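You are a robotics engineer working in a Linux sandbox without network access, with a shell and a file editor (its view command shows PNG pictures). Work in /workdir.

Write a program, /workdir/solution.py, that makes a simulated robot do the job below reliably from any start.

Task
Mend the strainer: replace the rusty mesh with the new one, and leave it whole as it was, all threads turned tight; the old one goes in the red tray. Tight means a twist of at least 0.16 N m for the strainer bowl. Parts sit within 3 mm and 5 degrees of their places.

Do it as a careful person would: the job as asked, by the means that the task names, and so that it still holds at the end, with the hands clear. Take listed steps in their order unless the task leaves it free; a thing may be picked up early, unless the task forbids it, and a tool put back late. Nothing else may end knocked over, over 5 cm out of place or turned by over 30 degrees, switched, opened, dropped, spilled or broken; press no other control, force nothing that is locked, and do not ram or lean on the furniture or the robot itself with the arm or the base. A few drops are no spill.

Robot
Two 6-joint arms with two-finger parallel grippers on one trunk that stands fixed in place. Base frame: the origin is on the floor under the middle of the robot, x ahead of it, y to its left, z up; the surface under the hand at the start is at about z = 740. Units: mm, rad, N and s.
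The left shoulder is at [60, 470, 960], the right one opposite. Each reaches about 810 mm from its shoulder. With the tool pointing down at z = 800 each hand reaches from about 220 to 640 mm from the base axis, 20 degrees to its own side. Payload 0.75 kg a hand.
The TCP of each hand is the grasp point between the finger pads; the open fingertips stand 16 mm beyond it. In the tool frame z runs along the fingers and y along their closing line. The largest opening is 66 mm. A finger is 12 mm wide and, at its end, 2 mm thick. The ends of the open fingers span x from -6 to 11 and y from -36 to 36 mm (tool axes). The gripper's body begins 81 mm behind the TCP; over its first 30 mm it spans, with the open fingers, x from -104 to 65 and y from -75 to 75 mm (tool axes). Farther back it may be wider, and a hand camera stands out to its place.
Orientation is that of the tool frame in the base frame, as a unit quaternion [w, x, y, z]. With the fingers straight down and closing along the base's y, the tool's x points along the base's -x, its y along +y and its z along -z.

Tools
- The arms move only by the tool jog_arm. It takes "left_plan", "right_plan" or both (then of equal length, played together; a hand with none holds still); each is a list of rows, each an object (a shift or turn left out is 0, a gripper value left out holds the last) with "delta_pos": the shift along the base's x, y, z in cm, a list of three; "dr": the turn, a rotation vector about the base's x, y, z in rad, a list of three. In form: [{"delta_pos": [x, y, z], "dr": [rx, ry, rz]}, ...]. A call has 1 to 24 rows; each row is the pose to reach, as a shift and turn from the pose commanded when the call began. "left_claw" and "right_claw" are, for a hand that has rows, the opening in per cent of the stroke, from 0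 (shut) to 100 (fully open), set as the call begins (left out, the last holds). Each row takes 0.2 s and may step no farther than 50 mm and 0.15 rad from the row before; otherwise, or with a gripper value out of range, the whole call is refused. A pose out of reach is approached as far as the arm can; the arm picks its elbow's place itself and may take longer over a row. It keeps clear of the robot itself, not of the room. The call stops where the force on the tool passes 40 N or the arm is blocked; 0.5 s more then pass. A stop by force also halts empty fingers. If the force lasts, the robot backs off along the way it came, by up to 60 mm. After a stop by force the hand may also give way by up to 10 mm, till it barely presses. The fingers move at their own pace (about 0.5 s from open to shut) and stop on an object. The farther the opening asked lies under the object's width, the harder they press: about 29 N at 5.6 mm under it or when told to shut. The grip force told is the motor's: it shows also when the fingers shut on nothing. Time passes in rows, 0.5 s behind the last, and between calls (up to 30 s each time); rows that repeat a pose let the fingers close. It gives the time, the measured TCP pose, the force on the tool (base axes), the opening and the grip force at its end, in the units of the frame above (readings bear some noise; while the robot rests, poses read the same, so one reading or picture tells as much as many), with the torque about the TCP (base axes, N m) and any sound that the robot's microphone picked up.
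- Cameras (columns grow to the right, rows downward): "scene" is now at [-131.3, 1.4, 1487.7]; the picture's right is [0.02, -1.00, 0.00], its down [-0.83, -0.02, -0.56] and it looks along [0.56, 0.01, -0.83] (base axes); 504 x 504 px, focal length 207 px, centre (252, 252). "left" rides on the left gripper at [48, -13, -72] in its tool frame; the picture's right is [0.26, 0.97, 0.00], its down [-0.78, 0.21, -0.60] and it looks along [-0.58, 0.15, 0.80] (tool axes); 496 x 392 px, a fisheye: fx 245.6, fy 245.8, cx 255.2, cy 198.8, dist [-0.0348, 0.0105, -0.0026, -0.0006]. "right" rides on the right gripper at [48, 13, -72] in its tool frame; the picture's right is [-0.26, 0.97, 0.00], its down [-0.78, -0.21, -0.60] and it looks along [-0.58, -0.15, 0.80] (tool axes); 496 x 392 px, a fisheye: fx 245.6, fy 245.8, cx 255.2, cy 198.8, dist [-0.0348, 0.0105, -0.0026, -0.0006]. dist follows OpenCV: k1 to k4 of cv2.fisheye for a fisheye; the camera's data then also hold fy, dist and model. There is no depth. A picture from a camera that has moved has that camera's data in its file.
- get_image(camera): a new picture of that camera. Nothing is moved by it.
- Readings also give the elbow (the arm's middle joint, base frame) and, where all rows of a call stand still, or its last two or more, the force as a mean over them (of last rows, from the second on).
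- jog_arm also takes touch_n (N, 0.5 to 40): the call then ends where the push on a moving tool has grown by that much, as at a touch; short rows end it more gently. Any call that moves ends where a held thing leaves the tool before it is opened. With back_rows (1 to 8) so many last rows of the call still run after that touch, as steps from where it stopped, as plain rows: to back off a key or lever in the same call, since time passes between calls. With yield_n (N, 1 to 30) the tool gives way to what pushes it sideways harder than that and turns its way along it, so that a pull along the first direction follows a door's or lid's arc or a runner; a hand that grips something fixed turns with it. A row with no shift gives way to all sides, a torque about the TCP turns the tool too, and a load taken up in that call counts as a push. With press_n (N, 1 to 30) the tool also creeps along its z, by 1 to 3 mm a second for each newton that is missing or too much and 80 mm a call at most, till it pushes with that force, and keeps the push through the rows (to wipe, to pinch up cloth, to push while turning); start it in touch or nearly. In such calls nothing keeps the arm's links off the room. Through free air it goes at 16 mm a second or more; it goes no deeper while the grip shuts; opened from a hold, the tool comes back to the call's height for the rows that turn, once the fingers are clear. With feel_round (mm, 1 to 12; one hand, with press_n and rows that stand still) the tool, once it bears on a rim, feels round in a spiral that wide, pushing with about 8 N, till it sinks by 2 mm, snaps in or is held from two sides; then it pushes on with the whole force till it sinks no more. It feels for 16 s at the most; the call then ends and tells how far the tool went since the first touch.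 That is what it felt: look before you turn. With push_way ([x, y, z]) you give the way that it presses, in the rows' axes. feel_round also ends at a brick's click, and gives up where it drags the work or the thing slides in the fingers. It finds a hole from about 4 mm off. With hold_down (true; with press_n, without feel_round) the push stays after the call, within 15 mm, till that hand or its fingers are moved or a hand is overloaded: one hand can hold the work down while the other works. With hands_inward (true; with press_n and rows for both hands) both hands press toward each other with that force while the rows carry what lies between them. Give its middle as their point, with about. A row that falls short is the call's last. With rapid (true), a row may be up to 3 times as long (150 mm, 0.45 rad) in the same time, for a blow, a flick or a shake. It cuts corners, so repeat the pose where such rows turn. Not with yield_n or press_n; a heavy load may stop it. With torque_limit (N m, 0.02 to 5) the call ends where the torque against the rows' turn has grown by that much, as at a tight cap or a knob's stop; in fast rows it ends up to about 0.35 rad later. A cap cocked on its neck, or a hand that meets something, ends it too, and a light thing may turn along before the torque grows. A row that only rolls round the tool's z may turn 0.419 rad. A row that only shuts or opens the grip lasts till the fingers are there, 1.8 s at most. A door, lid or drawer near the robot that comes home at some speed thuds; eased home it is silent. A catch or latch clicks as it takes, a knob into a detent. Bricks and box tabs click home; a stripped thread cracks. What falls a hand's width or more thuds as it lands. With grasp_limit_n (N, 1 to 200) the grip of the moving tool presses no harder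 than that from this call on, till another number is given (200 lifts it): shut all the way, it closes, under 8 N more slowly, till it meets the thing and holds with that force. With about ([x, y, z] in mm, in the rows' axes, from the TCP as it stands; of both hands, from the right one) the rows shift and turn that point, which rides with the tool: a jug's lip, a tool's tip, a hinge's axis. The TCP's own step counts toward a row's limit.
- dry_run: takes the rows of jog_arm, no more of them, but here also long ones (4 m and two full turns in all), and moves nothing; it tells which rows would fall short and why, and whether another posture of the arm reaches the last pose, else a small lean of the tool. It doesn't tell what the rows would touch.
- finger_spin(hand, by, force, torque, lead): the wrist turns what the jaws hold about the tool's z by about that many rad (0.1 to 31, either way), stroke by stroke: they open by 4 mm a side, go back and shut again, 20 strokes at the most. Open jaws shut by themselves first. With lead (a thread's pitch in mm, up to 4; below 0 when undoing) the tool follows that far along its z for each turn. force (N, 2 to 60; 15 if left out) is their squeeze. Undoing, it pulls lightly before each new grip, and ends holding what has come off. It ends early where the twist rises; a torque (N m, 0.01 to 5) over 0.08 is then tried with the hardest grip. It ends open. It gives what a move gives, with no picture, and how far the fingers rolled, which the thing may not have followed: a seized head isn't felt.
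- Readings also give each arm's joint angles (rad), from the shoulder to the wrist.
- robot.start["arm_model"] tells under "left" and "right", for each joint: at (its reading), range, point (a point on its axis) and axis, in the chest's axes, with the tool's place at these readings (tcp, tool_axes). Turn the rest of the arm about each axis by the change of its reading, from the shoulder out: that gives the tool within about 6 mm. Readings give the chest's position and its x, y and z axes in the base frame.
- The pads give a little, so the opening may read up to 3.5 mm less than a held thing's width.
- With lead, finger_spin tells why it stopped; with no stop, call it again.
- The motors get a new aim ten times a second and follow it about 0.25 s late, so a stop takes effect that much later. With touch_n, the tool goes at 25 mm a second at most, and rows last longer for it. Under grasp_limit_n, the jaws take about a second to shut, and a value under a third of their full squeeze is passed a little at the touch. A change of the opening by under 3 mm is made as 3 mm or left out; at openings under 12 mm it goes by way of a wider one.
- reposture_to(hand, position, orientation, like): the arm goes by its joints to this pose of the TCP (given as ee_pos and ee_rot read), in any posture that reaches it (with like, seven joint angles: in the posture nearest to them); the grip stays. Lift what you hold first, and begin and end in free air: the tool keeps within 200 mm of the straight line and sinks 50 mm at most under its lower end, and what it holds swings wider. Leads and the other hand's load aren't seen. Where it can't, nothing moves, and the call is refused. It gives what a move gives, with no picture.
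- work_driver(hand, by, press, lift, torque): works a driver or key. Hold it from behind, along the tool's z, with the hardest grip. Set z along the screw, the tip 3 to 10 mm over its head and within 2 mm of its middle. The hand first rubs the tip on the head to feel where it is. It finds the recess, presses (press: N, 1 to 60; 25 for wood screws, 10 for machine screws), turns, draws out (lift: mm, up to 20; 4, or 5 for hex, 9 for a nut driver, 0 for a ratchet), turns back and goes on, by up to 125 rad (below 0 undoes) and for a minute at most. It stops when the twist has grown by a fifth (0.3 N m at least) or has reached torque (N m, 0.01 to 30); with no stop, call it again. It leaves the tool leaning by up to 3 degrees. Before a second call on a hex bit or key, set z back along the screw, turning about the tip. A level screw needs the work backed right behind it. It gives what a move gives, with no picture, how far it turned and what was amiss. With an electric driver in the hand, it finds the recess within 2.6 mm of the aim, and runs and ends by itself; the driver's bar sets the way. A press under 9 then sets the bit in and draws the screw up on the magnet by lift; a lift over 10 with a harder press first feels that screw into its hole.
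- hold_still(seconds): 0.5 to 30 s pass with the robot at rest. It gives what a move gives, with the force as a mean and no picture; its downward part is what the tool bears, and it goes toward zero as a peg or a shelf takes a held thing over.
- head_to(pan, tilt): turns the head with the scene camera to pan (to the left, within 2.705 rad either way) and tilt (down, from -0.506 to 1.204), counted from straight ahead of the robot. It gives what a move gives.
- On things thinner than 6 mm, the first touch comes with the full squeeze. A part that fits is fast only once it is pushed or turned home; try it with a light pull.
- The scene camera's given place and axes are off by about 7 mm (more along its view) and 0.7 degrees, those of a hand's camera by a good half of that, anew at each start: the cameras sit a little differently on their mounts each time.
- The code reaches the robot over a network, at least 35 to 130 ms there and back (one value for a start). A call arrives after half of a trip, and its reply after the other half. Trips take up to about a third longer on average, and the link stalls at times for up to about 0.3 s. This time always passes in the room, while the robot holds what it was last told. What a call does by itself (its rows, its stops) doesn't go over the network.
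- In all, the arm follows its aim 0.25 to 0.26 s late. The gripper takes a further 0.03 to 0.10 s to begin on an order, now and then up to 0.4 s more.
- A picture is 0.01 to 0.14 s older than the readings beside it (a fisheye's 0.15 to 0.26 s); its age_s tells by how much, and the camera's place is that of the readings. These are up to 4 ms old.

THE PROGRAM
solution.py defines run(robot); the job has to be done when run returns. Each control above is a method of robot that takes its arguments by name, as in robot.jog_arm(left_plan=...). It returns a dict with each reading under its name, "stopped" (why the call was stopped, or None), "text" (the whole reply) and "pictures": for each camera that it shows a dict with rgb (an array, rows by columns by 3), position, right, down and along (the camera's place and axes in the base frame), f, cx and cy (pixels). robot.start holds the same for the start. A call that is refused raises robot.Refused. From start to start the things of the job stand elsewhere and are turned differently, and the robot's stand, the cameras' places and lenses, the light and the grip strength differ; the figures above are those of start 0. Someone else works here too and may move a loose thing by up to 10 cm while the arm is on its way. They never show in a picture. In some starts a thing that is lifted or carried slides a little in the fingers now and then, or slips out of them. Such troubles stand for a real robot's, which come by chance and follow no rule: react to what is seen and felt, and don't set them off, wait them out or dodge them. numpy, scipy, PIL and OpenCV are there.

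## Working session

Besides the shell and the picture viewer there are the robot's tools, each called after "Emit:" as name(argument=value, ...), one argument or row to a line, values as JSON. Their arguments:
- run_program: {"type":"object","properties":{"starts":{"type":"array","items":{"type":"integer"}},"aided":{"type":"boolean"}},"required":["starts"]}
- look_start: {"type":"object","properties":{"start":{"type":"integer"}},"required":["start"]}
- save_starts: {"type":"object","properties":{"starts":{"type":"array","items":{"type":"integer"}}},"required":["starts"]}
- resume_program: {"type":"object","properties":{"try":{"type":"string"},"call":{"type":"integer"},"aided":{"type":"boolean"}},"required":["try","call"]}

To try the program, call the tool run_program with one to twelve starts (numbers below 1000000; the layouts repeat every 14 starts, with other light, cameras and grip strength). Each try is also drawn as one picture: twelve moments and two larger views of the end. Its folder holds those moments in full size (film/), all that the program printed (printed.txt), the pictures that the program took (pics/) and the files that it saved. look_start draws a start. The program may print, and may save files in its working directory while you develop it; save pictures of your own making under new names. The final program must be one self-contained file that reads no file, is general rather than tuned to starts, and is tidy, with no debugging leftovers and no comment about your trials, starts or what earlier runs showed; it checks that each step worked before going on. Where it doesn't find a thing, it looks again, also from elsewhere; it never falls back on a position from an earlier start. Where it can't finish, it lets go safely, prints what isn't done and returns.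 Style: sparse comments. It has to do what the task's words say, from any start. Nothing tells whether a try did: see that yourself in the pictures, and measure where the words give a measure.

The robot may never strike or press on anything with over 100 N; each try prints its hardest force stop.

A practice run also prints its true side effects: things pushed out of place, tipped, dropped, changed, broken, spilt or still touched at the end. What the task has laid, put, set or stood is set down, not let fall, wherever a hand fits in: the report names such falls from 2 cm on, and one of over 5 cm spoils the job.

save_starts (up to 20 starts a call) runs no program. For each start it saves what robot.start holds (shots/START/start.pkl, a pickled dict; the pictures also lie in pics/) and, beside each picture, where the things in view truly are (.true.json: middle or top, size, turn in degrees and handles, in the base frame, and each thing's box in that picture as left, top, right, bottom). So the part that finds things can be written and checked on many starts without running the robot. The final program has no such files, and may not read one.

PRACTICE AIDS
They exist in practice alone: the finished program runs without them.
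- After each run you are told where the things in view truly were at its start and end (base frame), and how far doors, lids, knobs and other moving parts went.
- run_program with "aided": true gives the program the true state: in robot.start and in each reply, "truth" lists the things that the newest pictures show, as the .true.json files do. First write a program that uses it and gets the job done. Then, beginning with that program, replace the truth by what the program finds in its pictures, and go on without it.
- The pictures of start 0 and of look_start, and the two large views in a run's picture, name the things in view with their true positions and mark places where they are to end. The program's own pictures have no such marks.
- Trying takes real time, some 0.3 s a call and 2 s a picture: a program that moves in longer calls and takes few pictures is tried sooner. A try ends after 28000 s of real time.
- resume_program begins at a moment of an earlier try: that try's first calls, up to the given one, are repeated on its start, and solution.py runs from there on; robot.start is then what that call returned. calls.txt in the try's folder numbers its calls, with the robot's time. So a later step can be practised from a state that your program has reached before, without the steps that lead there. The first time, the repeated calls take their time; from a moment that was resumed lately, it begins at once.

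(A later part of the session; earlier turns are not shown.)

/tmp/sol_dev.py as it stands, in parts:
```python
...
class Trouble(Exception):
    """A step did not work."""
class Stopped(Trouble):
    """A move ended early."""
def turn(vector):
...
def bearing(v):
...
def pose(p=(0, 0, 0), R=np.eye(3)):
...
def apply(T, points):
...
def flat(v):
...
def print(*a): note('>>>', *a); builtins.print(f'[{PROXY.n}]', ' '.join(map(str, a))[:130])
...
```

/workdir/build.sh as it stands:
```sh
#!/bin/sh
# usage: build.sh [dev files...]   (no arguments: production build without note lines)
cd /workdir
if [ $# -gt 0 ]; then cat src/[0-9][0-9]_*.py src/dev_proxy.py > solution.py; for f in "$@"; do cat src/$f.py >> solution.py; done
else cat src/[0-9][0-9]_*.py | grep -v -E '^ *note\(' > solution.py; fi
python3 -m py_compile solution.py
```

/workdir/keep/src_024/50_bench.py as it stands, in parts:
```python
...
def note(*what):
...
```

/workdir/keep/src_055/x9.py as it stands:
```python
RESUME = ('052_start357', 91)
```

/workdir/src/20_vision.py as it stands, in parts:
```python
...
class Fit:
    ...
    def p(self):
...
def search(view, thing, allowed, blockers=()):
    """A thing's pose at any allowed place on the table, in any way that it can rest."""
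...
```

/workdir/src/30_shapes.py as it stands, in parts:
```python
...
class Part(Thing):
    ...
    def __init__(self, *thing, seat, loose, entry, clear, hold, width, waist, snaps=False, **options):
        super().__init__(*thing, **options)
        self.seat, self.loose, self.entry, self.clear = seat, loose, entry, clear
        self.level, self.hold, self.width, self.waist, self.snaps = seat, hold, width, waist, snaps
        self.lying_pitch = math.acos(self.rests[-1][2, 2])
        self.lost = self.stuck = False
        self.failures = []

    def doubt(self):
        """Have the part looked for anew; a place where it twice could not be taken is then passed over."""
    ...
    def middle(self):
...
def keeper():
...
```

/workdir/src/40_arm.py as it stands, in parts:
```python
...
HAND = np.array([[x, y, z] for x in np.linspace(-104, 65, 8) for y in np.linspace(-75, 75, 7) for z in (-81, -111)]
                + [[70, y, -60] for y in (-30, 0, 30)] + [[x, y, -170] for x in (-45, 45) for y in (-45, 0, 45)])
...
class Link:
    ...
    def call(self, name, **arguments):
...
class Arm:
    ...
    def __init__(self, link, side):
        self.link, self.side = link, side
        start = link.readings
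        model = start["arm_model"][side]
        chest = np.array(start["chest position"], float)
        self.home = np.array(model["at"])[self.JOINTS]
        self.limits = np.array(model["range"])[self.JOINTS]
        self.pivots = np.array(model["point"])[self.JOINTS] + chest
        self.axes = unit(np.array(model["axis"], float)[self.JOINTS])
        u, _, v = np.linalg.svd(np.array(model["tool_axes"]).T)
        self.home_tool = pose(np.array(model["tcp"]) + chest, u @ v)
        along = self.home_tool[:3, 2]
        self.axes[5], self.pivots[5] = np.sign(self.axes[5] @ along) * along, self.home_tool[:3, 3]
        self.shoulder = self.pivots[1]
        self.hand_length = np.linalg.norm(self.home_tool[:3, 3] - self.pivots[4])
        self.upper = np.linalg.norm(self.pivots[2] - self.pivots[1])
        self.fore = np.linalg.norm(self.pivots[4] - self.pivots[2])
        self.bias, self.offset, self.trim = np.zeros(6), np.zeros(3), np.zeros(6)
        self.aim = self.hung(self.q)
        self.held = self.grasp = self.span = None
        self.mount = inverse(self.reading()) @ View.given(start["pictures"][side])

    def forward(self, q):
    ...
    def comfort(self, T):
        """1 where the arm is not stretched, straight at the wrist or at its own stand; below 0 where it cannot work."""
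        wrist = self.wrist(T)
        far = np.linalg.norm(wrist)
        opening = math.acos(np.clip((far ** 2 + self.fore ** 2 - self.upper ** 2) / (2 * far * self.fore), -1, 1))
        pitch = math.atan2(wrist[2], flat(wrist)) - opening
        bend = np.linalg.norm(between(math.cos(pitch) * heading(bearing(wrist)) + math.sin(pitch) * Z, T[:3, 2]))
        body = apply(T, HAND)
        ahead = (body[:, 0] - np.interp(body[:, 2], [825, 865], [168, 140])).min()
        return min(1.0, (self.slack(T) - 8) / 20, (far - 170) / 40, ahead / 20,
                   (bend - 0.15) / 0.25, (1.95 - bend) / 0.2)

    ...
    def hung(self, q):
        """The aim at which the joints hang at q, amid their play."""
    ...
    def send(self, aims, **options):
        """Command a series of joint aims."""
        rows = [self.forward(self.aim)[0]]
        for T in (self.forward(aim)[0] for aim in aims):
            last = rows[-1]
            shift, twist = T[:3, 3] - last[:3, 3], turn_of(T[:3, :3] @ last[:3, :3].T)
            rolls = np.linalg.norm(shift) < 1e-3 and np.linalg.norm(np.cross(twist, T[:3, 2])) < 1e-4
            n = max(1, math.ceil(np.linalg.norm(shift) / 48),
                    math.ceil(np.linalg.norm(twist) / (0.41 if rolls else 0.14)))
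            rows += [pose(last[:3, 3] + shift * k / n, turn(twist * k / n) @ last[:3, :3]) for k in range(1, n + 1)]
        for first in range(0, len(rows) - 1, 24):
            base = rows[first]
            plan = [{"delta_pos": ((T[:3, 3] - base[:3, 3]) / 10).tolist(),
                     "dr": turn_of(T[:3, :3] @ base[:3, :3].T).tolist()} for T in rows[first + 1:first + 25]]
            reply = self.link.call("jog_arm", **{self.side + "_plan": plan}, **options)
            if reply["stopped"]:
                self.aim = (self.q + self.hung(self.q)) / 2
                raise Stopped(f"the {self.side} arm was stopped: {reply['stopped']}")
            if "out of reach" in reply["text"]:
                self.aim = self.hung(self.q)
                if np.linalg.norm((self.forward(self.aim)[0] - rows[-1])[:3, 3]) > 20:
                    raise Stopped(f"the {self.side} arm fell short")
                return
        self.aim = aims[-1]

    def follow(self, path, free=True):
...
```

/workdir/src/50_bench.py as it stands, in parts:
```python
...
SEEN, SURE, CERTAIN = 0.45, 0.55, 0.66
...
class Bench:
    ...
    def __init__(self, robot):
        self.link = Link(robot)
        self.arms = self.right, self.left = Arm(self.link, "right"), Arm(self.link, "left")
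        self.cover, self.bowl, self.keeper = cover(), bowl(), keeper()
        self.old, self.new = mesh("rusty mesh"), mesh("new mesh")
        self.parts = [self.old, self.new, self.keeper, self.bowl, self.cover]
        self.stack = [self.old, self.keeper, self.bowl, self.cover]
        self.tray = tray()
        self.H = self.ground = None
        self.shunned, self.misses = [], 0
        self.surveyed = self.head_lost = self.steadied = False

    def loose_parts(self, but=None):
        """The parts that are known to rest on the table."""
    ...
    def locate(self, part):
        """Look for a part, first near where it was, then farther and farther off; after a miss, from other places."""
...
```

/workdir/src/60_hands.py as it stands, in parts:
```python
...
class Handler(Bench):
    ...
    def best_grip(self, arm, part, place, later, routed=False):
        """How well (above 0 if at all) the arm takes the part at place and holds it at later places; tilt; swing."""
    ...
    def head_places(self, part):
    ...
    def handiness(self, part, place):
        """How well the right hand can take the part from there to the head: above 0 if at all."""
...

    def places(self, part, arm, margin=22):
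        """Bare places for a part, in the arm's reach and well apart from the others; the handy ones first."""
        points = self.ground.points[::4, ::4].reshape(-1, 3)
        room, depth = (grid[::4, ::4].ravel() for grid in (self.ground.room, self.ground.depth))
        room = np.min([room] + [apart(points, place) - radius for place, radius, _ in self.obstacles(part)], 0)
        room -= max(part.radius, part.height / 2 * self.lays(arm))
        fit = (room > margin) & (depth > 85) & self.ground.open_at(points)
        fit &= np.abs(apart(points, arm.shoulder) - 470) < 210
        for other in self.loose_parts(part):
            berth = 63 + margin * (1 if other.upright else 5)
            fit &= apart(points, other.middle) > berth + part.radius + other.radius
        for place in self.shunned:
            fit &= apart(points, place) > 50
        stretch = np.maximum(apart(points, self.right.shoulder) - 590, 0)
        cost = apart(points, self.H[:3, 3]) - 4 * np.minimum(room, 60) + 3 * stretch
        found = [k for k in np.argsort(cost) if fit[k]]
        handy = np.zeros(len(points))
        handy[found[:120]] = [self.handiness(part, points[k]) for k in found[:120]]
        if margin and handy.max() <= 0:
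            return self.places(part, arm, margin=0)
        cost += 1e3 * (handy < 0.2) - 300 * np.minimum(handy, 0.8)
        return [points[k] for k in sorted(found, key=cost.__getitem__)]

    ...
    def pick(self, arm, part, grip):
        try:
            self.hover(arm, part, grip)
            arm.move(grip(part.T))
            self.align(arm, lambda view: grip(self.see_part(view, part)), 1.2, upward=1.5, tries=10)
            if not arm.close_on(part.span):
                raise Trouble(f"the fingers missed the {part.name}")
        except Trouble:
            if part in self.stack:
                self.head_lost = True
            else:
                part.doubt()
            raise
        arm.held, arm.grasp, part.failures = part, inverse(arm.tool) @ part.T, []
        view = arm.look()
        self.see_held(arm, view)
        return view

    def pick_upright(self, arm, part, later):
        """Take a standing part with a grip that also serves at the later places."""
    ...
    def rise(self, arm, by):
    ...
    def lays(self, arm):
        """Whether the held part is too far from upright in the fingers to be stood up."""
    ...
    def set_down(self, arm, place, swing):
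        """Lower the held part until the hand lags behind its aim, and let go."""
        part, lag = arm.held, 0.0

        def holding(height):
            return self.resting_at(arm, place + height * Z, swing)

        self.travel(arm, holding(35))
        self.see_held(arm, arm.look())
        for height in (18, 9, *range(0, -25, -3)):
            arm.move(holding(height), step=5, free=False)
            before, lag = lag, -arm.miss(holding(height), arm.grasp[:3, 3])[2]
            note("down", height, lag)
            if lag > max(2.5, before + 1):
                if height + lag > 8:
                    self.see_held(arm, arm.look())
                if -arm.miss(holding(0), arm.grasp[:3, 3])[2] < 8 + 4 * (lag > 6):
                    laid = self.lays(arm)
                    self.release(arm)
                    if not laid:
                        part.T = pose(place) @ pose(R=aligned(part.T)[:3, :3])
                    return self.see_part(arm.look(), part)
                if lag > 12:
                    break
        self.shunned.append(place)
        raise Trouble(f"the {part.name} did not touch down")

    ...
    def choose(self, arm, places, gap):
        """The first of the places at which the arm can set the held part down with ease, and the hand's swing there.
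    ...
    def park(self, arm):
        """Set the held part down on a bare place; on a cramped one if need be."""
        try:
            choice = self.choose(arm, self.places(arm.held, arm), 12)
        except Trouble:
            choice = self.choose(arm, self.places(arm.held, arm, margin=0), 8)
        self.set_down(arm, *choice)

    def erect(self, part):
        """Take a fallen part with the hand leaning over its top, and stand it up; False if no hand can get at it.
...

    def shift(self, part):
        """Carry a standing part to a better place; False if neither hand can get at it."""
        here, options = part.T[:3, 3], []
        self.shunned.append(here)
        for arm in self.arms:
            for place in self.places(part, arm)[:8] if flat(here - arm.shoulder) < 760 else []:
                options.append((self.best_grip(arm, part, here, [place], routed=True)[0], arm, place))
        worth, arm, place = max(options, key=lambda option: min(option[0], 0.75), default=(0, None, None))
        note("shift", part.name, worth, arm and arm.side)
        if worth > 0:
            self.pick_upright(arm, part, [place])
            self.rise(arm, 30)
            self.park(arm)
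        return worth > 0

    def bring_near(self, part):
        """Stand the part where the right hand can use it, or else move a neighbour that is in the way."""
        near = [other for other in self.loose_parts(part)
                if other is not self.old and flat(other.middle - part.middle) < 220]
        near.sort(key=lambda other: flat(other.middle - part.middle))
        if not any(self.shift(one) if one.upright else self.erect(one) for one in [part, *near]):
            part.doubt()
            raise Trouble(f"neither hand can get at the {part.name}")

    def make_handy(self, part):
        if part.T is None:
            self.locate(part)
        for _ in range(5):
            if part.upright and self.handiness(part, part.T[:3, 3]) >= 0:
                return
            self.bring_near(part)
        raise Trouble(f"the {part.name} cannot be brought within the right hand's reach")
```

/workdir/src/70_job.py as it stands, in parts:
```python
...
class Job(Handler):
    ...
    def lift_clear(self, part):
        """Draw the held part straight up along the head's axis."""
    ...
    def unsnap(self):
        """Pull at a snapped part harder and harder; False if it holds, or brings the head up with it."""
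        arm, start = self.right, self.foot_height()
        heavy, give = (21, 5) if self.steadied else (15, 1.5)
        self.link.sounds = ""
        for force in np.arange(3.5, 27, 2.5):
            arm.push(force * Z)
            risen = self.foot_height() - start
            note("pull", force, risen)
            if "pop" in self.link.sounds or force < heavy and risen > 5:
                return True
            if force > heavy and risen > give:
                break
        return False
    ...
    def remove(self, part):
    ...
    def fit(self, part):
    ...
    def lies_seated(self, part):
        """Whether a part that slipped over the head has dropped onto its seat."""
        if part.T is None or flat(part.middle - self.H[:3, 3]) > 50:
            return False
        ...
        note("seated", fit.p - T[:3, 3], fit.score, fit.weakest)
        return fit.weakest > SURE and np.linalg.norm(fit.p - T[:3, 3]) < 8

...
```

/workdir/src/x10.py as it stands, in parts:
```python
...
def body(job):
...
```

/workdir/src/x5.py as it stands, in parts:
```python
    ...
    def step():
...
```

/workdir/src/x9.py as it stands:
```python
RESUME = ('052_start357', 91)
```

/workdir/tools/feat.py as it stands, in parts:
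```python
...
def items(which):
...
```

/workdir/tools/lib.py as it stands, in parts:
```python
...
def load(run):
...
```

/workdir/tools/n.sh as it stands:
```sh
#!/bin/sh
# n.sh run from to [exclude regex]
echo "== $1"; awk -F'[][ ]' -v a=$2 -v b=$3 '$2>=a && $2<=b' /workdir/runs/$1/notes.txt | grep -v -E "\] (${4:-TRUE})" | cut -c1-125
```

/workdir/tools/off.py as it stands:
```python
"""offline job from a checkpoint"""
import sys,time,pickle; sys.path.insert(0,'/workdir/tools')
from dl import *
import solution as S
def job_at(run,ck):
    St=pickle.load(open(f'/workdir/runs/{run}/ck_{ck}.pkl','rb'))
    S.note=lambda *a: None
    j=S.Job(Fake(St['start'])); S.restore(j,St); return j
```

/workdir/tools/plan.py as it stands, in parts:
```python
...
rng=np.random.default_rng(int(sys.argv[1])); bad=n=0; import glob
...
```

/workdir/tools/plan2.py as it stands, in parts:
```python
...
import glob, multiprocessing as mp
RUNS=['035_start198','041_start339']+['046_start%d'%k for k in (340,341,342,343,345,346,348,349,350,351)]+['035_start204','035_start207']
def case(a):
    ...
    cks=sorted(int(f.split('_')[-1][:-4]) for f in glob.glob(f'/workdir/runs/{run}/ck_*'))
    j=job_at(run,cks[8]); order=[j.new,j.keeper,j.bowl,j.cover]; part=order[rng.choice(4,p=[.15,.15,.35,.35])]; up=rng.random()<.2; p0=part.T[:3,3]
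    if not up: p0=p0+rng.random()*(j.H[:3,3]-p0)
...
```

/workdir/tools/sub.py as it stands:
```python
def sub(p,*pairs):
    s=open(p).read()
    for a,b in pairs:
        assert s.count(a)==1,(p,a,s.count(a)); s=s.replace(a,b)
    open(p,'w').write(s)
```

```bash
cd /workdir && python3 - <<'E'
import sys; sys.path.insert(0,'tools')
from sub import sub
sub('src/70_job.py',("""        \"\"\"Whether a part that slipped over the head has dropped onto its seat.\"\"\"
        if part.T is None or flat(part.middle - self.H[:3, 3]) > 50:""","""        \"\"\"Whether a part that was lost near the head has dropped onto its seat.\"\"\"
        if part.T is None or flat(part.middle - self.H[:3, 3]) > 200:"""))
sub('src/40_arm.py',("""        body = apply(T, HAND)
        ahead = (body[:, 0] - np.interp(body[:, 2], [825, 865], [168, 140])).min()
""","""        body = apply(T, HAND) - self.offset
        ahead = (body[:, 0] - np.interp(body[:, 2], [825, 865], [168 + self.berth, 140])).min()
"""),("""        self.held = self.grasp = self.span = None
""","""        self.held = self.grasp = self.span = None
        self.berth = 0.0
"""),("""                if np.linalg.norm((self.forward(self.aim)[0] - rows[-1])[:3, 3]) > 20:
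                    raise Stopped(f"the {self.side} arm fell short")
                return
        self.aim = aims[-1]
""","""                if np.linalg.norm((self.forward(self.aim)[0] - rows[-1])[:3, 3]) < 20:
                    return
                if "robot's body" in reply["text"]:
                    self.shy_away()
                raise Stopped(f"the {self.side} arm fell short")
        self.aim = aims[-1]

    def shy_away(self):
        \"\"\"Step away from the robot's own stand, and keep farther from it from now on.\"\"\"
        self.link.call("jog_arm", **{self.side + "_plan": [{"delta_pos": [1.0, 0, 1.5]}] * 3})
        self.aim, self.berth = self.hung(self.q), self.berth + 8
"""))
E
tools/n.sh 055_start366 245 282 'TRUE|held|rel' | cut -c1-100;  tools/n.sh 055_start375 158 240 'TRUE|held|rel|align|head' | cut -c1-70 | awk '{printf "%s; ", $0}'
```

```text
== 055_start366
[246 376s] keeper [427.2  62.  738.8] [-0.2  0.3 57.3] 0.805 0.757
[246 376s] align [1.3 1.  3. ] 0.546
[248 377s] keeper [426.9  62.2 738.7] [-0.  -0.  57.3] 0.835 0.792
[248 377s] align [-1.1  0.4  1.6] 0.384
[250 379s] keeper [427.1  62.  738.8] [-0.2  0.  57.3] 0.804 0.747
[250 379s] align [0.6 2.1 5. ] 0.504
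[252 380s] keeper [427.1  61.9 739.3] [ 0.   0.3 57.3] 0.809 0.776
[252 380s] align [-1.2 -1.6  0.1] 0.511
[254 382s] keeper [427.2  62.2 738.7] [-0.1  0.2 57.3] 0.826 0.783
[254 382s] align [2.7 3.  3.3] 1.06
[256 383s] keeper [427.   62.1 738.9] [-0.1  0.5 57.3] 0.822 0.793
[256 383s] align [-1.5 -1.6 -4.1] 0.933
[258 385s] keeper [427.2  62.1 738.7] [-0.1  0.3 57.3] 0.831 0.8
[258 385s] align [-0.8  0.3 -4.3] 0.421
[260 387s] gripped 0
[260 387s] >>> While pressing on the keeper: the fingers missed the keeper.
[266 401s] search keeper [427.2  62.2 747.2] [437.5  70.4 739.7] [ 0. -0.  1.] 0.778
[269 404s] search keeper [437.5  70.4 748.2] [436.5  70.8 739.5] [0. 0. 1.] 0.798
[269 404s] grip keeper 1 0.42 0
[273 414s] keeper [437.2  66.9 738.3] [ 0.3  0.1 57.3] 0.823 0.763
[273 414s] align [ 1.2 -7.  -9.7] 0.606
[275 416s] keeper [437.2  67.  738.5] [ 0.1  0.1 57.3] 0.816 0.778
[275 416s] align [0.6 2.7 5.3] 0.891
[277 417s] keeper [437.2  67.  738.5] [-0.2  0.2 57.3] 0.839 0.815
[277 417s] align [-0.4  0.6 -2.8] 0.57
[279 419s] keeper [437.2  67.3 738.6] [-0.1  0.1 57.3] 0.818 0.777
[279 419s] align [-1.1  3.2  5. ] 0.251
[281 421s] keeper [437.2  67.2 738.5] [-0.1  0.1 57.3] 0.802 0.748
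[281 421s] align [-1.6 -1.  -3.7] 0.385
== 055_start375; [159 270s] pull 3.5 -0.036; [160 271s] pull 6 -0.166; [161 273s] pull 8.5 -0.105; [162 274s] pull 11 -0.141; [163 275s] pull 13.5 -0.173; [164 276s] pull 16 -0.278; [165 277s] pull 18.5 -0.111; [166 279s] pull 21 1.41; [167 280s] pull 23.5 5.5; [168 281s] >>> While taking off the keeper: the keeper does not come o; [173 289s] steady 95.7 [ 66.2 -46.1  19.1] 0.6; [178 304s] bear [-2.1  1.3 -2.4]; [179 305s] bear [-2.3  1.3 -2.3]; [180 306s] bear [-2.4  1.3 -2.3]; [180 306s] grip keeper 1 0.28 0; [191 319s] gripped 16.5; [193 320s] pull 3.5 -0.237; [194 322s] pull 6 -0.237; [195 323s] pull 8.5 -0.204; [196 324s] pull 11 -0.234; [197 325s] pull 13.5 -0.298; [198 327s] pull 16 -0.198; [199 328s] pull 18.5 -0.127; [200 329s] pull 21 -0.138; [201 330s] pull 23.5 -0.0823; [202 332s] pull 26 0.744; [203 333s] >>> While taking off the keeper: the keeper does not come o; [210 349s] steady 101.1 [69.1 49.2 18.1] 0.75; [214 359s] bear [ 2.2 -0.8 -1.5]; [215 360s] bear [ 2.2 -0.7 -1.4]; [216 362s] bear [ 2.3 -0.8 -1.5]; [216 362s] grip keeper 1 0.28 0; [223 371s] gripped 16.5; [225 373s] !! {'heard': 'pop'}; [225 373s] pull 3.5 3.47; [227 375s] lifted 3.95; [228 376s] lifted 3.37; [230 384s] park [ 510. -320.  740.] 0 0.75 False; [233 391s] down 18 -0.559; [234 393s] down 9 -0.463; [235 394s] down 0 2.36; [236 395s] down -3 5.09; [240 400s] keeper [ 511.9 -322.6  742.4] [ 0.4  0.2 57.3] 0.777 0.744; [240 400s] ===== putting the rusty mesh in the tray; [240 400s] grip rusty mesh 1 0.07 0; 
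```

```bash
cd /workdir && sed -i 's/for force in np.arange(3.5, 27, 2.5):/for force in np.arange(3.5, 34, 2.5):/' src/70_job.py && ./build.sh none && cat > /tmp/t9.py <<'E'
import sys; sys.path.insert(0,'/workdir/tools')
from off import *
np.set_printoptions(precision=1)
run,a,b=sys.argv[1],int(sys.argv[2]),int(sys.argv[3])
L=pickle.load(open(f'/workdir/runs/{run}/log.pkl','rb'))
j=job_at(run,0); arm=j.right; q0=a0=None
for k in range(a,b):
    n,r=L[k]
    if n!='jog_arm' or 'right_plan' not in r['_call'][1]: continue
    kw=r['_call'][1]; j.link.readings.update(r); s=L[k+1][1]['_snap']['arms']['right']; arm.trim=s['trim']; q=arm.q
    if q0 is None: q0=q; print(q)
    print(k,len(kw['right_plan']),'dp',np.array(kw['right_plan'][-1].get('delta_pos',[0,0,0]))*10,'pos',np.array(r['right_ee_pos']),'q',np.round((q-q0)*1e3)[[1,2,4]],'aim',np.round((s['aim']-q0)*1e3)[[1,2,4]],'trim',np.round(s['trim']*1e3)[[1,2,4]])
E
python3 /tmp/t9.py 055_start366 235 260; python3 - <<'E'
import re,glob,collections
c=collections.Counter()
for f in glob.glob('/workdir/runs/055_*/notes.txt')+glob.glob('/workdir/runs/046_*/notes.txt'):
    n=0;what=None
    for l in open(f):
        if '] grip ' in l: n=0; what=l.split('] grip ')[1].split()[0]
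        if '] align' in l: n+=1
        if '] gripped' in l and what: c[n]+=1; what=None
print(sorted(c.items()))
E
```

```text
[1.  1.  0.8 0.  0.9 0. ]
235 3 dp [ 4.  -3.1 -9.8] pos [426.2  61.3 797.6] q [0. 0. 0.] aim [-12.  -3.  -4.] trim [ 2. -7. -1.]
237 7 dp [ -0.    6.1 -25.9] pos [425.9  65.3 769.4] q [ 56. -12. -52.] aim [ 43. -20. -56.] trim [ 3. -4. -1.]
239 4 dp [-0.9 -5.4 -7. ] pos [423.8  62.5 763.3] q [ 57.   6. -62.] aim [ 42.   3. -63.] trim [ 3. -8.  0.]
241 4 dp [ 6.   6.3 21.3] pos [427.4  66.1 770.9] q [ 55. -14. -57.] aim [ 17. -10. -67.] trim [ 2.  9. -5.]
243 4 dp [ -8.   -9.2 -24.7] pos [422.3  61.9 762. ] q [ 58.   6. -56.] aim [ 42.  11. -57.] trim [ 2.  0. -4.]
245 4 dp [1.9 6.2 7.9] pos [423.8  62.8 763.2] q [ 62.  -5. -51.] aim [ 42. -11. -56.] trim [-0.  1. -6.]
247 4 dp [ 3.5  4.2 16.4] pos [425.7  63.4 764.5] q [ 61.  -6. -57.] aim [ 18. -11. -62.] trim [-2.  1. -4.]
249 4 dp [-3.2 -2.5 -4.1] pos [424.4  61.7 761.2] q [ 61.   5. -62.] aim [ 13.  10. -68.] trim [-6. -0. -4.]
251 4 dp [2.9 3.5 8. ] pos [425.9  65.2 766.6] q [ 62. -14. -55.] aim [  8.  -4. -68.] trim [-11.  15.  -9.]
253 4 dp [-1.9 -6.8 -6.3] pos [422.4  61.1 762.7] q [ 59.   0. -45.] aim [  8.  11. -54.] trim [-11.   7. -11.]
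255 4 dp [2.3 7.1 7.8] pos [426.1  65.1 770.3] q [ 49.   1. -64.] aim [  6.  -4. -69.] trim [-5.  4. -4.]
257 4 dp [ -3.9  -5.  -18.5] pos [425.5  63.5 770.4] q [ 48.  -0. -53.] aim [ 38. -15. -48.] trim [ 4. -5. -0.]
259 1 dp [ 1.8 -0.2  6. ] pos [426.2  64.7 774.9] q [ 47. -14. -38.] aim [ 24.  -5. -53.] trim [ 4. -5. -0.]
[(2, 38), (3, 67), (4, 36), (5, 35), (6, 13), (7, 11), (8, 1), (9, 6), (10, 1), (11, 1), (12, 1), (13, 2)]
```

```bash
cd /workdir && python3 - <<'E'
import re,glob,collections,numpy as np
rows=[]
for f in sorted(glob.glob('/workdir/runs/055_*/notes.txt')+glob.glob('/workdir/runs/046_*/notes.txt')):
    n=0;what=None;p=None
    for l in open(f):
        if '] grip ' in l: n=0; what=l.split('] grip ')[1].split(); p=None
        m=re.search(r'\] keeper \[([^\]]*)\]',l)
        if m: p=np.array(m.group(1).split(),float)
        if '] align' in l: n+=1
        if '] gripped' in l and what:
            if what[0]=='keeper' and p is not None: rows.append((round(np.hypot(p[0]-60,p[1]+470)),int(f.split('start')[1][:3])%14,what[2],n,l.split()[-1]))
            what=None
print(sorted(rows))
E
```

```text
[(401, 4, '0.21', 3, '16.4'), (414, 11, '0.28', 2, '16.6'), (465, 12, '0.28', 6, '16.5'), (475, 11, '0.28', 6, '16.5'), (511, 8, '0.28', 3, '16.8'), (514, 8, '0.28', 3, '16.8'), (521, 13, '0.28', 3, '16.9'), (536, 0, '0.28', 2, '16.3'), (536, 0, '0.28', 4, '16.6'), (551, 1, '0.28', 5, '16.3'), (563, 7, '0.28', 4, '16.7'), (567, 6, '0.28', 3, '16.8'), (578, 9, '0.28', 6, '16.5'), (582, 10, '0.28', 4, '16.6'), (586, 5, '0.28', 3, '16.8'), (586, 6, '0.28', 3, '16.5'), (588, 7, '0.28', 4, '16.8'), (588, 9, '0.28', 7, '16.6'), (606, 1, '0.28', 5, '16.4'), (616, 3, '0.28', 12, '16.8'), (616, 5, '0.28', 9, '16.9'), (647, 2, '0.35', 13, '0'), (656, 2, '0.42', 7, '16.8')]
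```

```bash
cd /workdir && sed -i 's/upward=1.5, tries=10)/upward=1.5, tries=16)/' src/60_hands.py && cat > src/x11.py <<'E'
plain_body = body
def body(job):
    job.link.readings.update({k: v for k, v in PROXY._r.start.items() if k != 'pictures'})
    steps = job.steps(); name, step = steps[job.done]; first = [1]
    def once():
        if first: first.pop(); raise Trouble('forced')
        step()
    steps[job.done] = name, once; Job.steps = lambda job: steps
    plain_body(job)
E
echo "RESUME = ('055_start374', 304)" > src/x9.py; ./build.sh none x11 x9
```

```text
(no output)
```

Emit:
resume_program(
  try="055_start374",
  call=304,
)

```text
start 374: the program ran to its end; ended at 811 s after 223 calls; force stops 0; side effects: none; picture: runs/056_start374/film.png
truly, at the start (base frame, mm): strainer head middle [370.0, -13.0, 799.0], turned -114.0 degrees; new mesh middle [373.0, 277.0, 774.0], turned 6.0 degrees; strainer cover middle [370.0, -13.0, 856.0], turned -114.0 degrees; scrap top [419.0, -372.0, 744.0], turned -61.0 degrees; strainer board middle [396.0, 234.0, 744.0], turned -101.0 degrees; red tray middle [419.0, -372.0, 755.0], turned -61.0 degrees; leaflet middle [751.0, 68.0, 873.0], turned -85.0 degrees
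truly, at the end (base frame, mm): strainer head middle [370.0, -13.0, 799.0], turned -114.0 degrees; new mesh middle [371.0, -12.0, 824.0], turned 77.0 degrees; mesh keeper middle [370.0, 105.0, 748.0], turned -124.0 degrees; strainer bowl middle [586.0, -209.0, 786.0], turned 51.0 degrees; strainer cover middle [325.0, -182.0, 798.0], turned -124.0 degrees; rusty mesh middle [421.0, -373.0, 770.0], turned -156.0 degrees; scrap top [419.0, -372.0, 744.0], turned -61.0 degrees; red tray middle [419.0, -372.0, 755.0], turned -61.0 degrees; strainer board middle [396.0, 235.0, 744.0], turned -101.0 degrees; purple towel middle [611.0, 518.0, 768.0], its own corners [[577.0, 557.0, 775.0], [549.0, 487.0, 803.0], [700.0, 462.0, 786.0], [702.0, 582.0, 757.0]], 19% lying open; green linen box middle [610.0, 520.0, 775.0], turned -90.0 degrees; banded pack of pillowcases middle [378.0, -786.0, 967.0], turned 179.0 degrees; banded pack of pillowcases middle [378.0, -786.0, 932.0], turned -178.0 degrees; banded pack of pillowcases middle [377.0, -786.0, 897.0], turned -178.0 degrees
[304] While pressing on the keeper: forced.
[307] While pressing on the keeper: the right arm fell short.
[351] While pressing on the keeper: the keeper is nowhere in sight.
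[478] While pressing on the keeper: the keeper cannot be brought within the right hand's reach.
[511] While pressing on the keeper: neither hand can get at the keeper.
[524] While pressing on the keeper: neither hand can get at the keeper.
[527] NOT DONE pressing on the keeper
```

```bash
cd /workdir && grep -E '=====|>>>|erect|shift|park|heard|grip [a-z]|stack|seated' runs/056_start374/notes.txt | cut -c1-110; echo "RESUME = ('055_start368', 159)" > src/x9.py; ./build.sh none x11 x9
```

```text
[304 471s] ===== pressing on the keeper
[304 471s] >>> While pressing on the keeper: forced.
[307 474s] >>> While pressing on the keeper: the right arm fell short.
[312 483s] seated [-0.6 -0.8 -1.7] 0.512 0.463
[351 543s] >>> While pressing on the keeper: the keeper is nowhere in sight.
[356 550s] seated [ 0.3  0.7 -2.6] 0.565 0.514
[363 561s] shift keeper 0.449 left
[363 561s] grip keeper 0.449 0.28 1
[372 579s] park [510.  60. 740.] 0 0.75 False
[383 597s] shift keeper 0.755 left
[383 597s] grip keeper 0.755 0.21 0
[394 612s] park [310. 100. 740.] 0 0.75 False
[404 628s] shift keeper 1 left
[404 628s] grip keeper 1 0.21 0
[415 646s] park [450. 100. 740.] 0 0.75 False
[425 662s] shift keeper 1 left
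[425 662s] grip keeper 1 0.28 -1
[434 680s] park [550. 100. 740.] 0 0.75 False
[445 698s] shift keeper 1 left
[445 698s] grip keeper 1 0.28 0
[468 721s] park [550. 160. 740.] 0 0.75 False
[478 735s] >>> While pressing on the keeper: the keeper cannot be brought within the right hand's reach.
[480 740s] shift keeper 1 left
[480 740s] grip keeper 1 0.28 0
[501 759s] park [370. 100. 740.] -0.7 0.75 False
[511 775s] shift keeper -0.532 right
[511 775s] >>> While pressing on the keeper: neither hand can get at the keeper.
[517 791s] seated [ 0.5  0.7 -2.4] 0.564 0.522
[524 801s] shift keeper -0.523 right
[524 801s] >>> While pressing on the keeper: neither hand can get at the keeper.
[527 811s] >>> NOT DONE pressing on the keeper
```

Emit:
resume_program(
  try="055_start368",
  call=159,
)

```text
start 368: the program ran to its end; ended at 661 s after 289 calls; force stops 0; side effects: none; picture: runs/057_start368/film.png
truly, at the start (base frame, mm): strainer head middle [382.0, -98.0, 799.0], turned -92.0 degrees; new mesh middle [252.0, 197.0, 774.0], turned 95.0 degrees; strainer cover middle [382.0, -98.0, 856.0], turned -92.0 degrees; scrap top [266.0, -345.0, 744.0], turned -82.0 degrees; red tray middle [266.0, -345.0, 755.0], turned -82.0 degrees; strainer board middle [291.0, 231.0, 744.0], turned -72.0 degrees; leaflet middle [648.0, 69.0, 873.0], turned -109.0 degrees
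truly, at the end (base frame, mm): strainer head middle [381.0, -99.0, 799.0], turned -92.0 degrees; new mesh middle [382.0, -99.0, 824.0], turned 70.0 degrees; strainer cover middle [381.0, -99.0, 856.0], turned -91.0 degrees; rusty mesh middle [268.0, -345.0, 770.0], turned -105.0 degrees; scrap top [266.0, -345.0, 744.0], turned -82.0 degrees; red tray middle [266.0, -345.0, 755.0], turned -82.0 degrees; strainer board middle [291.0, 231.0, 744.0], turned -72.0 degrees; purple towel middle [511.0, 518.0, 768.0], its own corners [[477.0, 557.0, 775.0], [449.0, 487.0, 803.0], [600.0, 462.0, 786.0], [602.0, 582.0, 757.0]], 19% lying open; green linen box middle [510.0, 520.0, 775.0], turned -90.0 degrees; banded pack of pillowcases middle [278.0, -786.0, 967.0], turned 179.0 degrees; banded pack of pillowcases middle [278.0, -786.0, 932.0], turned -178.0 degrees; banded pack of pillowcases middle [277.0, -786.0, 897.0], turned -178.0 degrees; teal t-shirt middle [690.0, -513.0, 770.0], its own corners (two of the hem, then the upper outer ends) [[636.0, -529.0, 741.0], [648.0, -467.0, 741.0], [672.0, -417.0, 741.0], [735.0, -531.0, 741.0]], the middle of its top edge [678.0, -462.0, 773.0], 21% lying open
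[159] While taking off the bowl: forced.
```

```bash
cd /workdir && ./build.sh none && cat > /tmp/t10.py <<'E'
import sys; sys.path.insert(0,'/workdir/tools')
from off import *
j=job_at('055_start374',269); part=j.keeper; j.right.berth=float(sys.argv[1])
print([(p.name,np.round(p.middle[:2])) for p in j.loose_parts()],j.H[:2,3],j.ground.front,j.right.offset,j.left.offset)
part.T=S.pose([287,25,740])
pl={tuple(p[:2]) for p in j.places(part,j.left,0)}
print('     '+' '.join('%4d'%y for y in range(160,-241,-20)))
for x in range(570,240,-20):
    print(x,' '.join('%3d%s'%(np.clip(round(10*j.handiness(part,np.array([x,y,740.]))),-9,9),'*' if (x,y) in pl else ' ') for y in range(160,-241,-20)))
E
python3 /tmp/t10.py 8
```

```text
[('rusty mesh', array([ 429., -385.])), ('keeper', array([293.,  80.])), ('bowl', array([ 592., -219.])), ('cover', array([ 332., -195.]))] [375.2 -24.9] 235.0 [ 18.4 -18.5  11. ] [12.9 -7.2  7.9]
      160  140  120  100   80   60   40   20    0  -20  -40  -60  -80 -100 -120 -140 -160 -180 -200 -220 -240
570  -9*  -9*  -9*  -9*  -7   -4   -3   -1    1    1    4    6    8    8    6    8    6    5    3    2    4 
550  -9*  -9*  -9*  -8*  -6   -3   -2   -1    1    1    6    8    8    8    6    8    8    8    8    6    8 
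530  -9   -9   -9*  -6*  -5*  -3   -1    1    1    6    8    8    8    8    8    8    8    8    8    8    8 
510  -9   -9   -6   -7   -3*  -1*   1*   3    4    4    8    8    8    8    8    6    8    8    8    8    8 
490  -9   -7   -6   -9   -8*  -5*  -8   -6   -5    1    1    5    8    8    8    8    8    8    8    8    8 
470  -9   -6   -6   -7   -6*  -9*  -8   -9   -9   -4    1    6    6    8    5    8    8    8    8    8    8 
450  -6   -7   -6   -7*  -8*  -8   -9   -8   -9   -7   -2   -1    0    5    8    8    6    6    6    5    8 
430  -5   -6   -8   -7*  -9*  -9   -9   -9   -9   -9   -9   -9   -9   -4    6    1    2    1    3    3    6 
410  -6   -3   -4   -8*  -6   -9   -9   -9   -9   -9   -9   -9   -9   -9   -1   -2   -3   -1    3    3    3 
390  -4   -3    1   -9*  -9   -9   -9   -9   -9   -9   -9   -9   -9   -9   -9   -3   -2   -3   -1    2    3 
370  -3   -1    1   -5*  -9   -9   -9   -9   -9   -9   -9   -9   -9   -9   -9   -9   -9   -9   -6    1    3 
350   0   -1    3*  -4*  -7   -9   -9   -9   -9   -9   -9   -9   -9   -9   -9   -8   -9   -7   -6   -3    3 
330   1    0    2*  -2*  -4*  -6   -5   -8   -9   -9   -9   -9   -9   -9   -9   -5   -9   -6   -4   -2    1 
310  -1    4    2*  -2*   1*  -1*  -1   -1   -3   -9   -9   -9   -9   -9   -9   -4   -4   -4   -4   -1    2 
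290   1    4    5*   2*   4*  -1*  -2*  -2   -2   -9   -9   -3   -6   -5   -4   -4   -4   -4   -5   -3   -1 
270   1    4    1*   6*   4*  -1*  -5*  -7*  -5*  -2*  -6   -5   -5   -6   -7   -7   -6   -7   -8   -3   -1 
250  -6   -1   -1   -1    1    1   -2   -3   -7   -9    0    1   -3   -9   -9   -9   -9   -9   -9   -3   -2 
```

```bash
cd /workdir && python3 - <<'E'
import sys; sys.path.insert(0,'tools')
from sub import sub
sub('src/70_job.py',("return fit.weakest > SURE and np.linalg.norm(fit.p - T[:3, 3]) < 8","return fit.weakest > 0.62 and np.linalg.norm(fit.p - T[:3, 3]) < 8"))
sub('src/30_shapes.py',("        self.failures = []\n","        self.failures, self.shunned = [], []\n"))
sub('src/50_bench.py',("        self.shunned, self.misses = [], 0\n","        self.misses = 0\n"))
s=open('src/60_hands.py').read()
tail=s[s.index("    def shift(self, part):"):]
sub('src/60_hands.py',("""    def places(self, part, arm, margin=22):
        \"\"\"Bare places for a part, in the arm's reach and well apart from the others; the handy ones first.\"\"\"""",
"""    def places(self, part, arm, margin, anywhere=False):
        \"\"\"Bare places for a part, in the arm's reach and apart from the others: the handy ones, or those first.\"\"\""""),
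("for place in self.shunned:","for place in part.shunned:"),
("        self.shunned.append(place)\n","        part.shunned.append(place)\n"),
("""        if margin and handy.max() <= 0:
            return self.places(part, arm, margin=0)
""",""),
("sorted(found, key=cost.__getitem__)]","sorted(found, key=cost.__getitem__) if anywhere or handy[k] >= 0.2]"),
("""        \"\"\"Set the held part down on a bare place; on a cramped one if need be.\"\"\"
        try:
            choice = self.choose(arm, self.places(arm.held, arm), 12)
        except Trouble:
            choice = self.choose(arm, self.places(arm.held, arm, margin=0), 8)
        self.set_down(arm, *choice)
""","""        \"\"\"Set the held part down on a bare, handy place; on a cramped or unhandy one if need be.\"\"\"
        def choice():
            for margin, gap in (22, 12), (0, 8):
                with contextlib.suppress(Trouble):
                    return self.choose(arm, self.places(arm.held, arm, margin, anywhere=self.lays(arm)), gap)
            return self.choose(arm, self.places(arm.held, arm, 0, anywhere=True), 4)

        self.set_down(arm, *choice())
"""),
(tail,'''    def shift(self, part):
        """Carry a standing part to a handy place; False if neither hand can."""
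        here, options = part.T[:3, 3], []
        for arm in self.arms:
            for place in self.places(part, arm, 0)[:8] if flat(here - arm.shoulder) < 760 else []:
                options.append((self.best_grip(arm, part, here, [place], routed=True)[0], arm, place))
        worth, arm, place = max(options, key=lambda option: min(option[0], 0.75), default=(0, None, None))
        note("shift", part.name, worth, arm and arm.side)
        if worth > 0:
            self.pick_upright(arm, part, [place])
            self.rise(arm, 30)
            self.park(arm)
        return worth > 0

    def bring_near(self, part):
        """Stand the part on a handy place, or else move its nearest neighbour that can be moved; False if none can."""
        others = [other for other in self.loose_parts(part) if other is not self.old]
        for one in [part] + sorted(others, key=lambda other: flat(other.middle - part.middle)):
            if one is not part:
                one.shunned.append(one.middle)
            if self.shift(one) if one.upright else self.erect(one):
                return True
        return False

    def make_handy(self, part):
        def handy(least):
            return part.upright and self.handiness(part, part.T[:3, 3]) >= least

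        if part.T is None:
            self.locate(part)
        for k in range(5):
            if handy(-0.04 * k) or not self.bring_near(part):
                break
        if not handy(-0.2):
            part.doubt()
            raise Trouble(f"the {part.name} cannot be brought within the right hand's reach")
'''))
sub('tools/plan2.py',("up=rng.random()<.2;","up=rng.random()<(.2 if seed<100 else 1);"),("p=[.15,.15,.35,.35])","p=[.15,.15,.35,.35] if seed<100 else [.4,.4,.1,.1])"),("+['035_start204','035_start207']","+['035_start204','035_start207','055_start374','055_start366']"))
E
./build.sh none; awk 'length>120' src/[0-9]*.py; export OMP_NUM_THREADS=1 OPENBLAS_NUM_THREADS=1; (sh -c "python3 tools/plan2.py 100 112 2 > /tmp/p3.txt 2>&1; python3 tools/plan2.py 0 14 2 > /tmp/p2.txt 2>&1" &) ; sleep 560; cat /tmp/p3.txt
```

```text
0 192 15
```

```bash
cd /workdir && cat > tools/plan3.py <<'E'
"""offline: where would each part be parked, from the calibrated state on"""
import sys; sys.path.insert(0,'/workdir/tools')
exec(open('/workdir/tools/plan.py').read().split("rng=np.random")[0])
import glob, multiprocessing as mp
def case(run):
    cks=sorted(int(f.split('_')[-1][:-4]) for f in glob.glob(f'/workdir/runs/{run}/ck_*'))
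    j=job_at(run,cks[3]); out=[]
    S.note=lambda *a: a[0]=='park' and out.append('(%d,%d)%s%s'%(*a[1][:2],'s%.1f'%a[2] if a[2] else '','' if a[3]>.7 else '!%.1f'%a[3]))
    import re
    l=[l for l in open(f'/workdir/runs/{run}/notes.txt') if '] new mesh [' in l][0]; p,a=[np.array(x.split(),float) for x in re.findall(r'\[([^\]]*)\]',l)[1:3]]
    j.new.T=S.pose(p) if a[2]>50 else S.pose(p,S.turn(S.bearing(a)*S.Z)@S.turn(-math.pi/2*S.Y))
    try:
        j.make_handy(j.new)
        for q in (j.cover,j.bowl,j.keeper):
            q.T=j.H@S.pose(q.level*S.Z); j.pick_upright(j.right,q,j.head_places(q)); j.stack.remove(q); j.lift_clear(q); j.park(j.right)
        j.stack.clear(); h=[]
        for q in (j.new,j.keeper,j.bowl,j.cover): h.append('%.1f'%j.handiness(q,q.T[:3,3])); j.stack.append(q)
        out+=h+['far %d'%S.flat(j.keeper.middle-j.right.shoulder)]
    except S.Trouble as e: out.append('XX '+str(e))
    return '%2d %s '%(int(run[-3:])%14,run[-3:])+' '.join(out)
if __name__=='__main__':
    runs=[r.split('/')[-1] for a in sys.argv[1:] for r in glob.glob('/workdir/runs/'+a+'*')]
    with mp.Pool(2) as P: print('\n'.join(sorted(P.map(case,runs))))
E
sleep 420; cat /tmp/p2.txt
```

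```text
046_start343 8 keeper [577.  35.] [ 0.8  0.3 -0.5] new,r16,kee,r16,r16,r16,r16,r16  XX the keeper cannot be brought within the right hand
046_start345 12 cover [662. -48.] [1.  0.3 0. ] new,r16,kee,r16,bow,r16,cov  XX the cover cannot be brought within the right hand'
046_start346 6 bowl [539.  30.] [-0.7 -0.7  0. ] new,r12,kee,r16,bow,l90  XX there is no room to put the bowl down
046_start349 3 bowl [607. -76.] [ 0.8 -0.6  0. ] new,r20,kee,r16,bow,r16,r16,r16,r16,r16  XX the bowl cannot be brought within the right hand's
046_start349 4 new mesh [646. -76.] [-0.4 -0.9  0. ] new,r16,r16,r16,r16,r16  XX the new mesh cannot be brought within the right ha
046_start349 13 keeper [571. -54.] [-0.8 -0.4 -0.5] new,r20,kee,r16,r16,r16,r16,r16  XX the keeper cannot be brought within the right hand
035_start204 6 cover [463.  50.] [-0.8 -0.5  0. ] new,r12,kee,r16,bow,r16,cov,l124,l124,l124,l124,l124  XX the cover cannot be brought within the right hand'
055_start374 5 cover [469.  99.] [ 0.6 -0.8  0. ] new,r16,kee,r8,bow,r16,cov,l107  XX there is no room to put the cover down
055_start366 6 keeper [ 514. -101.] [-0.5  0.7 -0.5] new,r16,kee,r134,r134,r134,r134,r134  XX the keeper cannot be brought within the right hand
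055_start366 10 keeper [561. -69.] [ 0.6  0.6 -0.5] new,r16,kee,r134,r134,r134,r134,r134  XX the keeper cannot be brought within the right hand
055_start366 12 keeper [ 238. -168.] [ 0.8  0.3 -0.5] new,r16,kee,r16,r16,r16,r16,r16  XX the keeper cannot be brought within the right hand
11 224 288
```

```bash
cd /workdir && export OMP_NUM_THREADS=1 OPENBLAS_NUM_THREADS=1; timeout 560 python3 tools/plan3.py 055_ 046_start348 046_start349 035_start209 046_start346; cat /tmp/p2.txt
```

```text
 0 364 (330,40) (570,-260) (310,-200) (590,-400) 0.8 0.8 0.8 0.8 far 534
 1 365 (390,-20) (570,-300) (350,-240) (630,-420) 0.8 0.8 0.8 0.8 far 572
 2 366 (310,40) (530,-260) (550,-400) (290,-200)s0.7 0.8 0.7 0.8 0.8 far 354
 3 367 (270,60)s-0.7 (510,-140) (310,-160) (510,-280) 0.8 0.8 0.8 0.8 far 488
 4 368 (430,-280)s0.7 (570,-280) (310,60) (510,-400) 0.8 0.8 0.8 0.8 far 455
 5 369 (450,-20) (310,20) (570,-300) (550,-100) 0.8 0.8 0.8 0.8 far 613
 6 370 (330,40) (530,-240) (290,-80) (490,-380) 0.8 0.8 0.8 0.8 far 439
 7 371 (370,20) (550,-240) (350,-160) (610,-360) 0.8 0.8 0.8 0.8 far 560
 8 372 (330,100)s0.7 (550,-200) (310,-180) (550,-340) 0.8 0.8 0.8 0.8 far 506
 9 373 (330,40) (550,-180) (370,-200) (610,-300) 0.8 0.8 0.8 0.8 far 575
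10 346 (270,80)s-0.7 (490,-140) (350,-180) (550,-260) 0.6 0.8 0.8 0.8 far 533
10 374 (290,80)s-0.7 (490,-160) (330,-200) (550,-280) 0.6 0.8 0.8 0.8 far 525
11 375 (510,-200)s0.7 (310,60) (310,-200) (470,-320) 0.8 0.8 0.8 0.8 far 436
12 348 (450,-180) (310,-200) (510,-300) 0.4 0.8 0.8 0.8 far 480
13 209 (390,-240) (570,-280) (370,-40) 0.8 0.8 0.8 0.8 far 530
13 349 (370,-220) (570,-280) (350,-60) 0.8 0.8 0.8 0.8 far 502
046_start343 8 keeper [577.  35.] [ 0.8  0.3 -0.5] new,r16,kee,r16,r16,r16,r16,r16  XX the keeper cannot be brought within the right hand
046_start345 12 cover [662. -48.] [1.  0.3 0. ] new,r16,kee,r16,bow,r16,cov  XX the cover cannot be brought within the right hand'
046_start346 6 bowl [539.  30.] [-0.7 -0.7  0. ] new,r12,kee,r16,bow,l90  XX there is no room to put the bowl down
046_start349 3 bowl [607. -76.] [ 0.8 -0.6  0. ] new,r20,kee,r16,bow,r16,r16,r16,r16,r16  XX the bowl cannot be brought within the right hand's
046_start349 4 new mesh [646. -76.] [-0.4 -0.9  0. ] new,r16,r16,r16,r16,r16  XX the new mesh cannot be brought within the right ha
046_start349 13 keeper [571. -54.] [-0.8 -0.4 -0.5] new,r20,kee,r16,r16,r16,r16,r16  XX the keeper cannot be brought within the right hand
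035_start204 6 cover [463.  50.] [-0.8 -0.5  0. ] new,r12,kee,r16,bow,r16,cov,l124,l124,l124,l124,l124  XX the cover cannot be brought within the right hand'
055_start374 5 cover [469.  99.] [ 0.6 -0.8  0. ] new,r16,kee,r8,bow,r16,cov,l107  XX there is no room to put the cover down
055_start366 6 keeper [ 514. -101.] [-0.5  0.7 -0.5] new,r16,kee,r134,r134,r134,r134,r134  XX the keeper cannot be brought within the right hand
055_start366 10 keeper [561. -69.] [ 0.6  0.6 -0.5] new,r16,kee,r134,r134,r134,r134,r134  XX the keeper cannot be brought within the right hand
055_start366 12 keeper [ 238. -168.] [ 0.8  0.3 -0.5] new,r16,kee,r16,r16,r16,r16,r16  XX the keeper cannot be brought within the right hand
11 224 288
```

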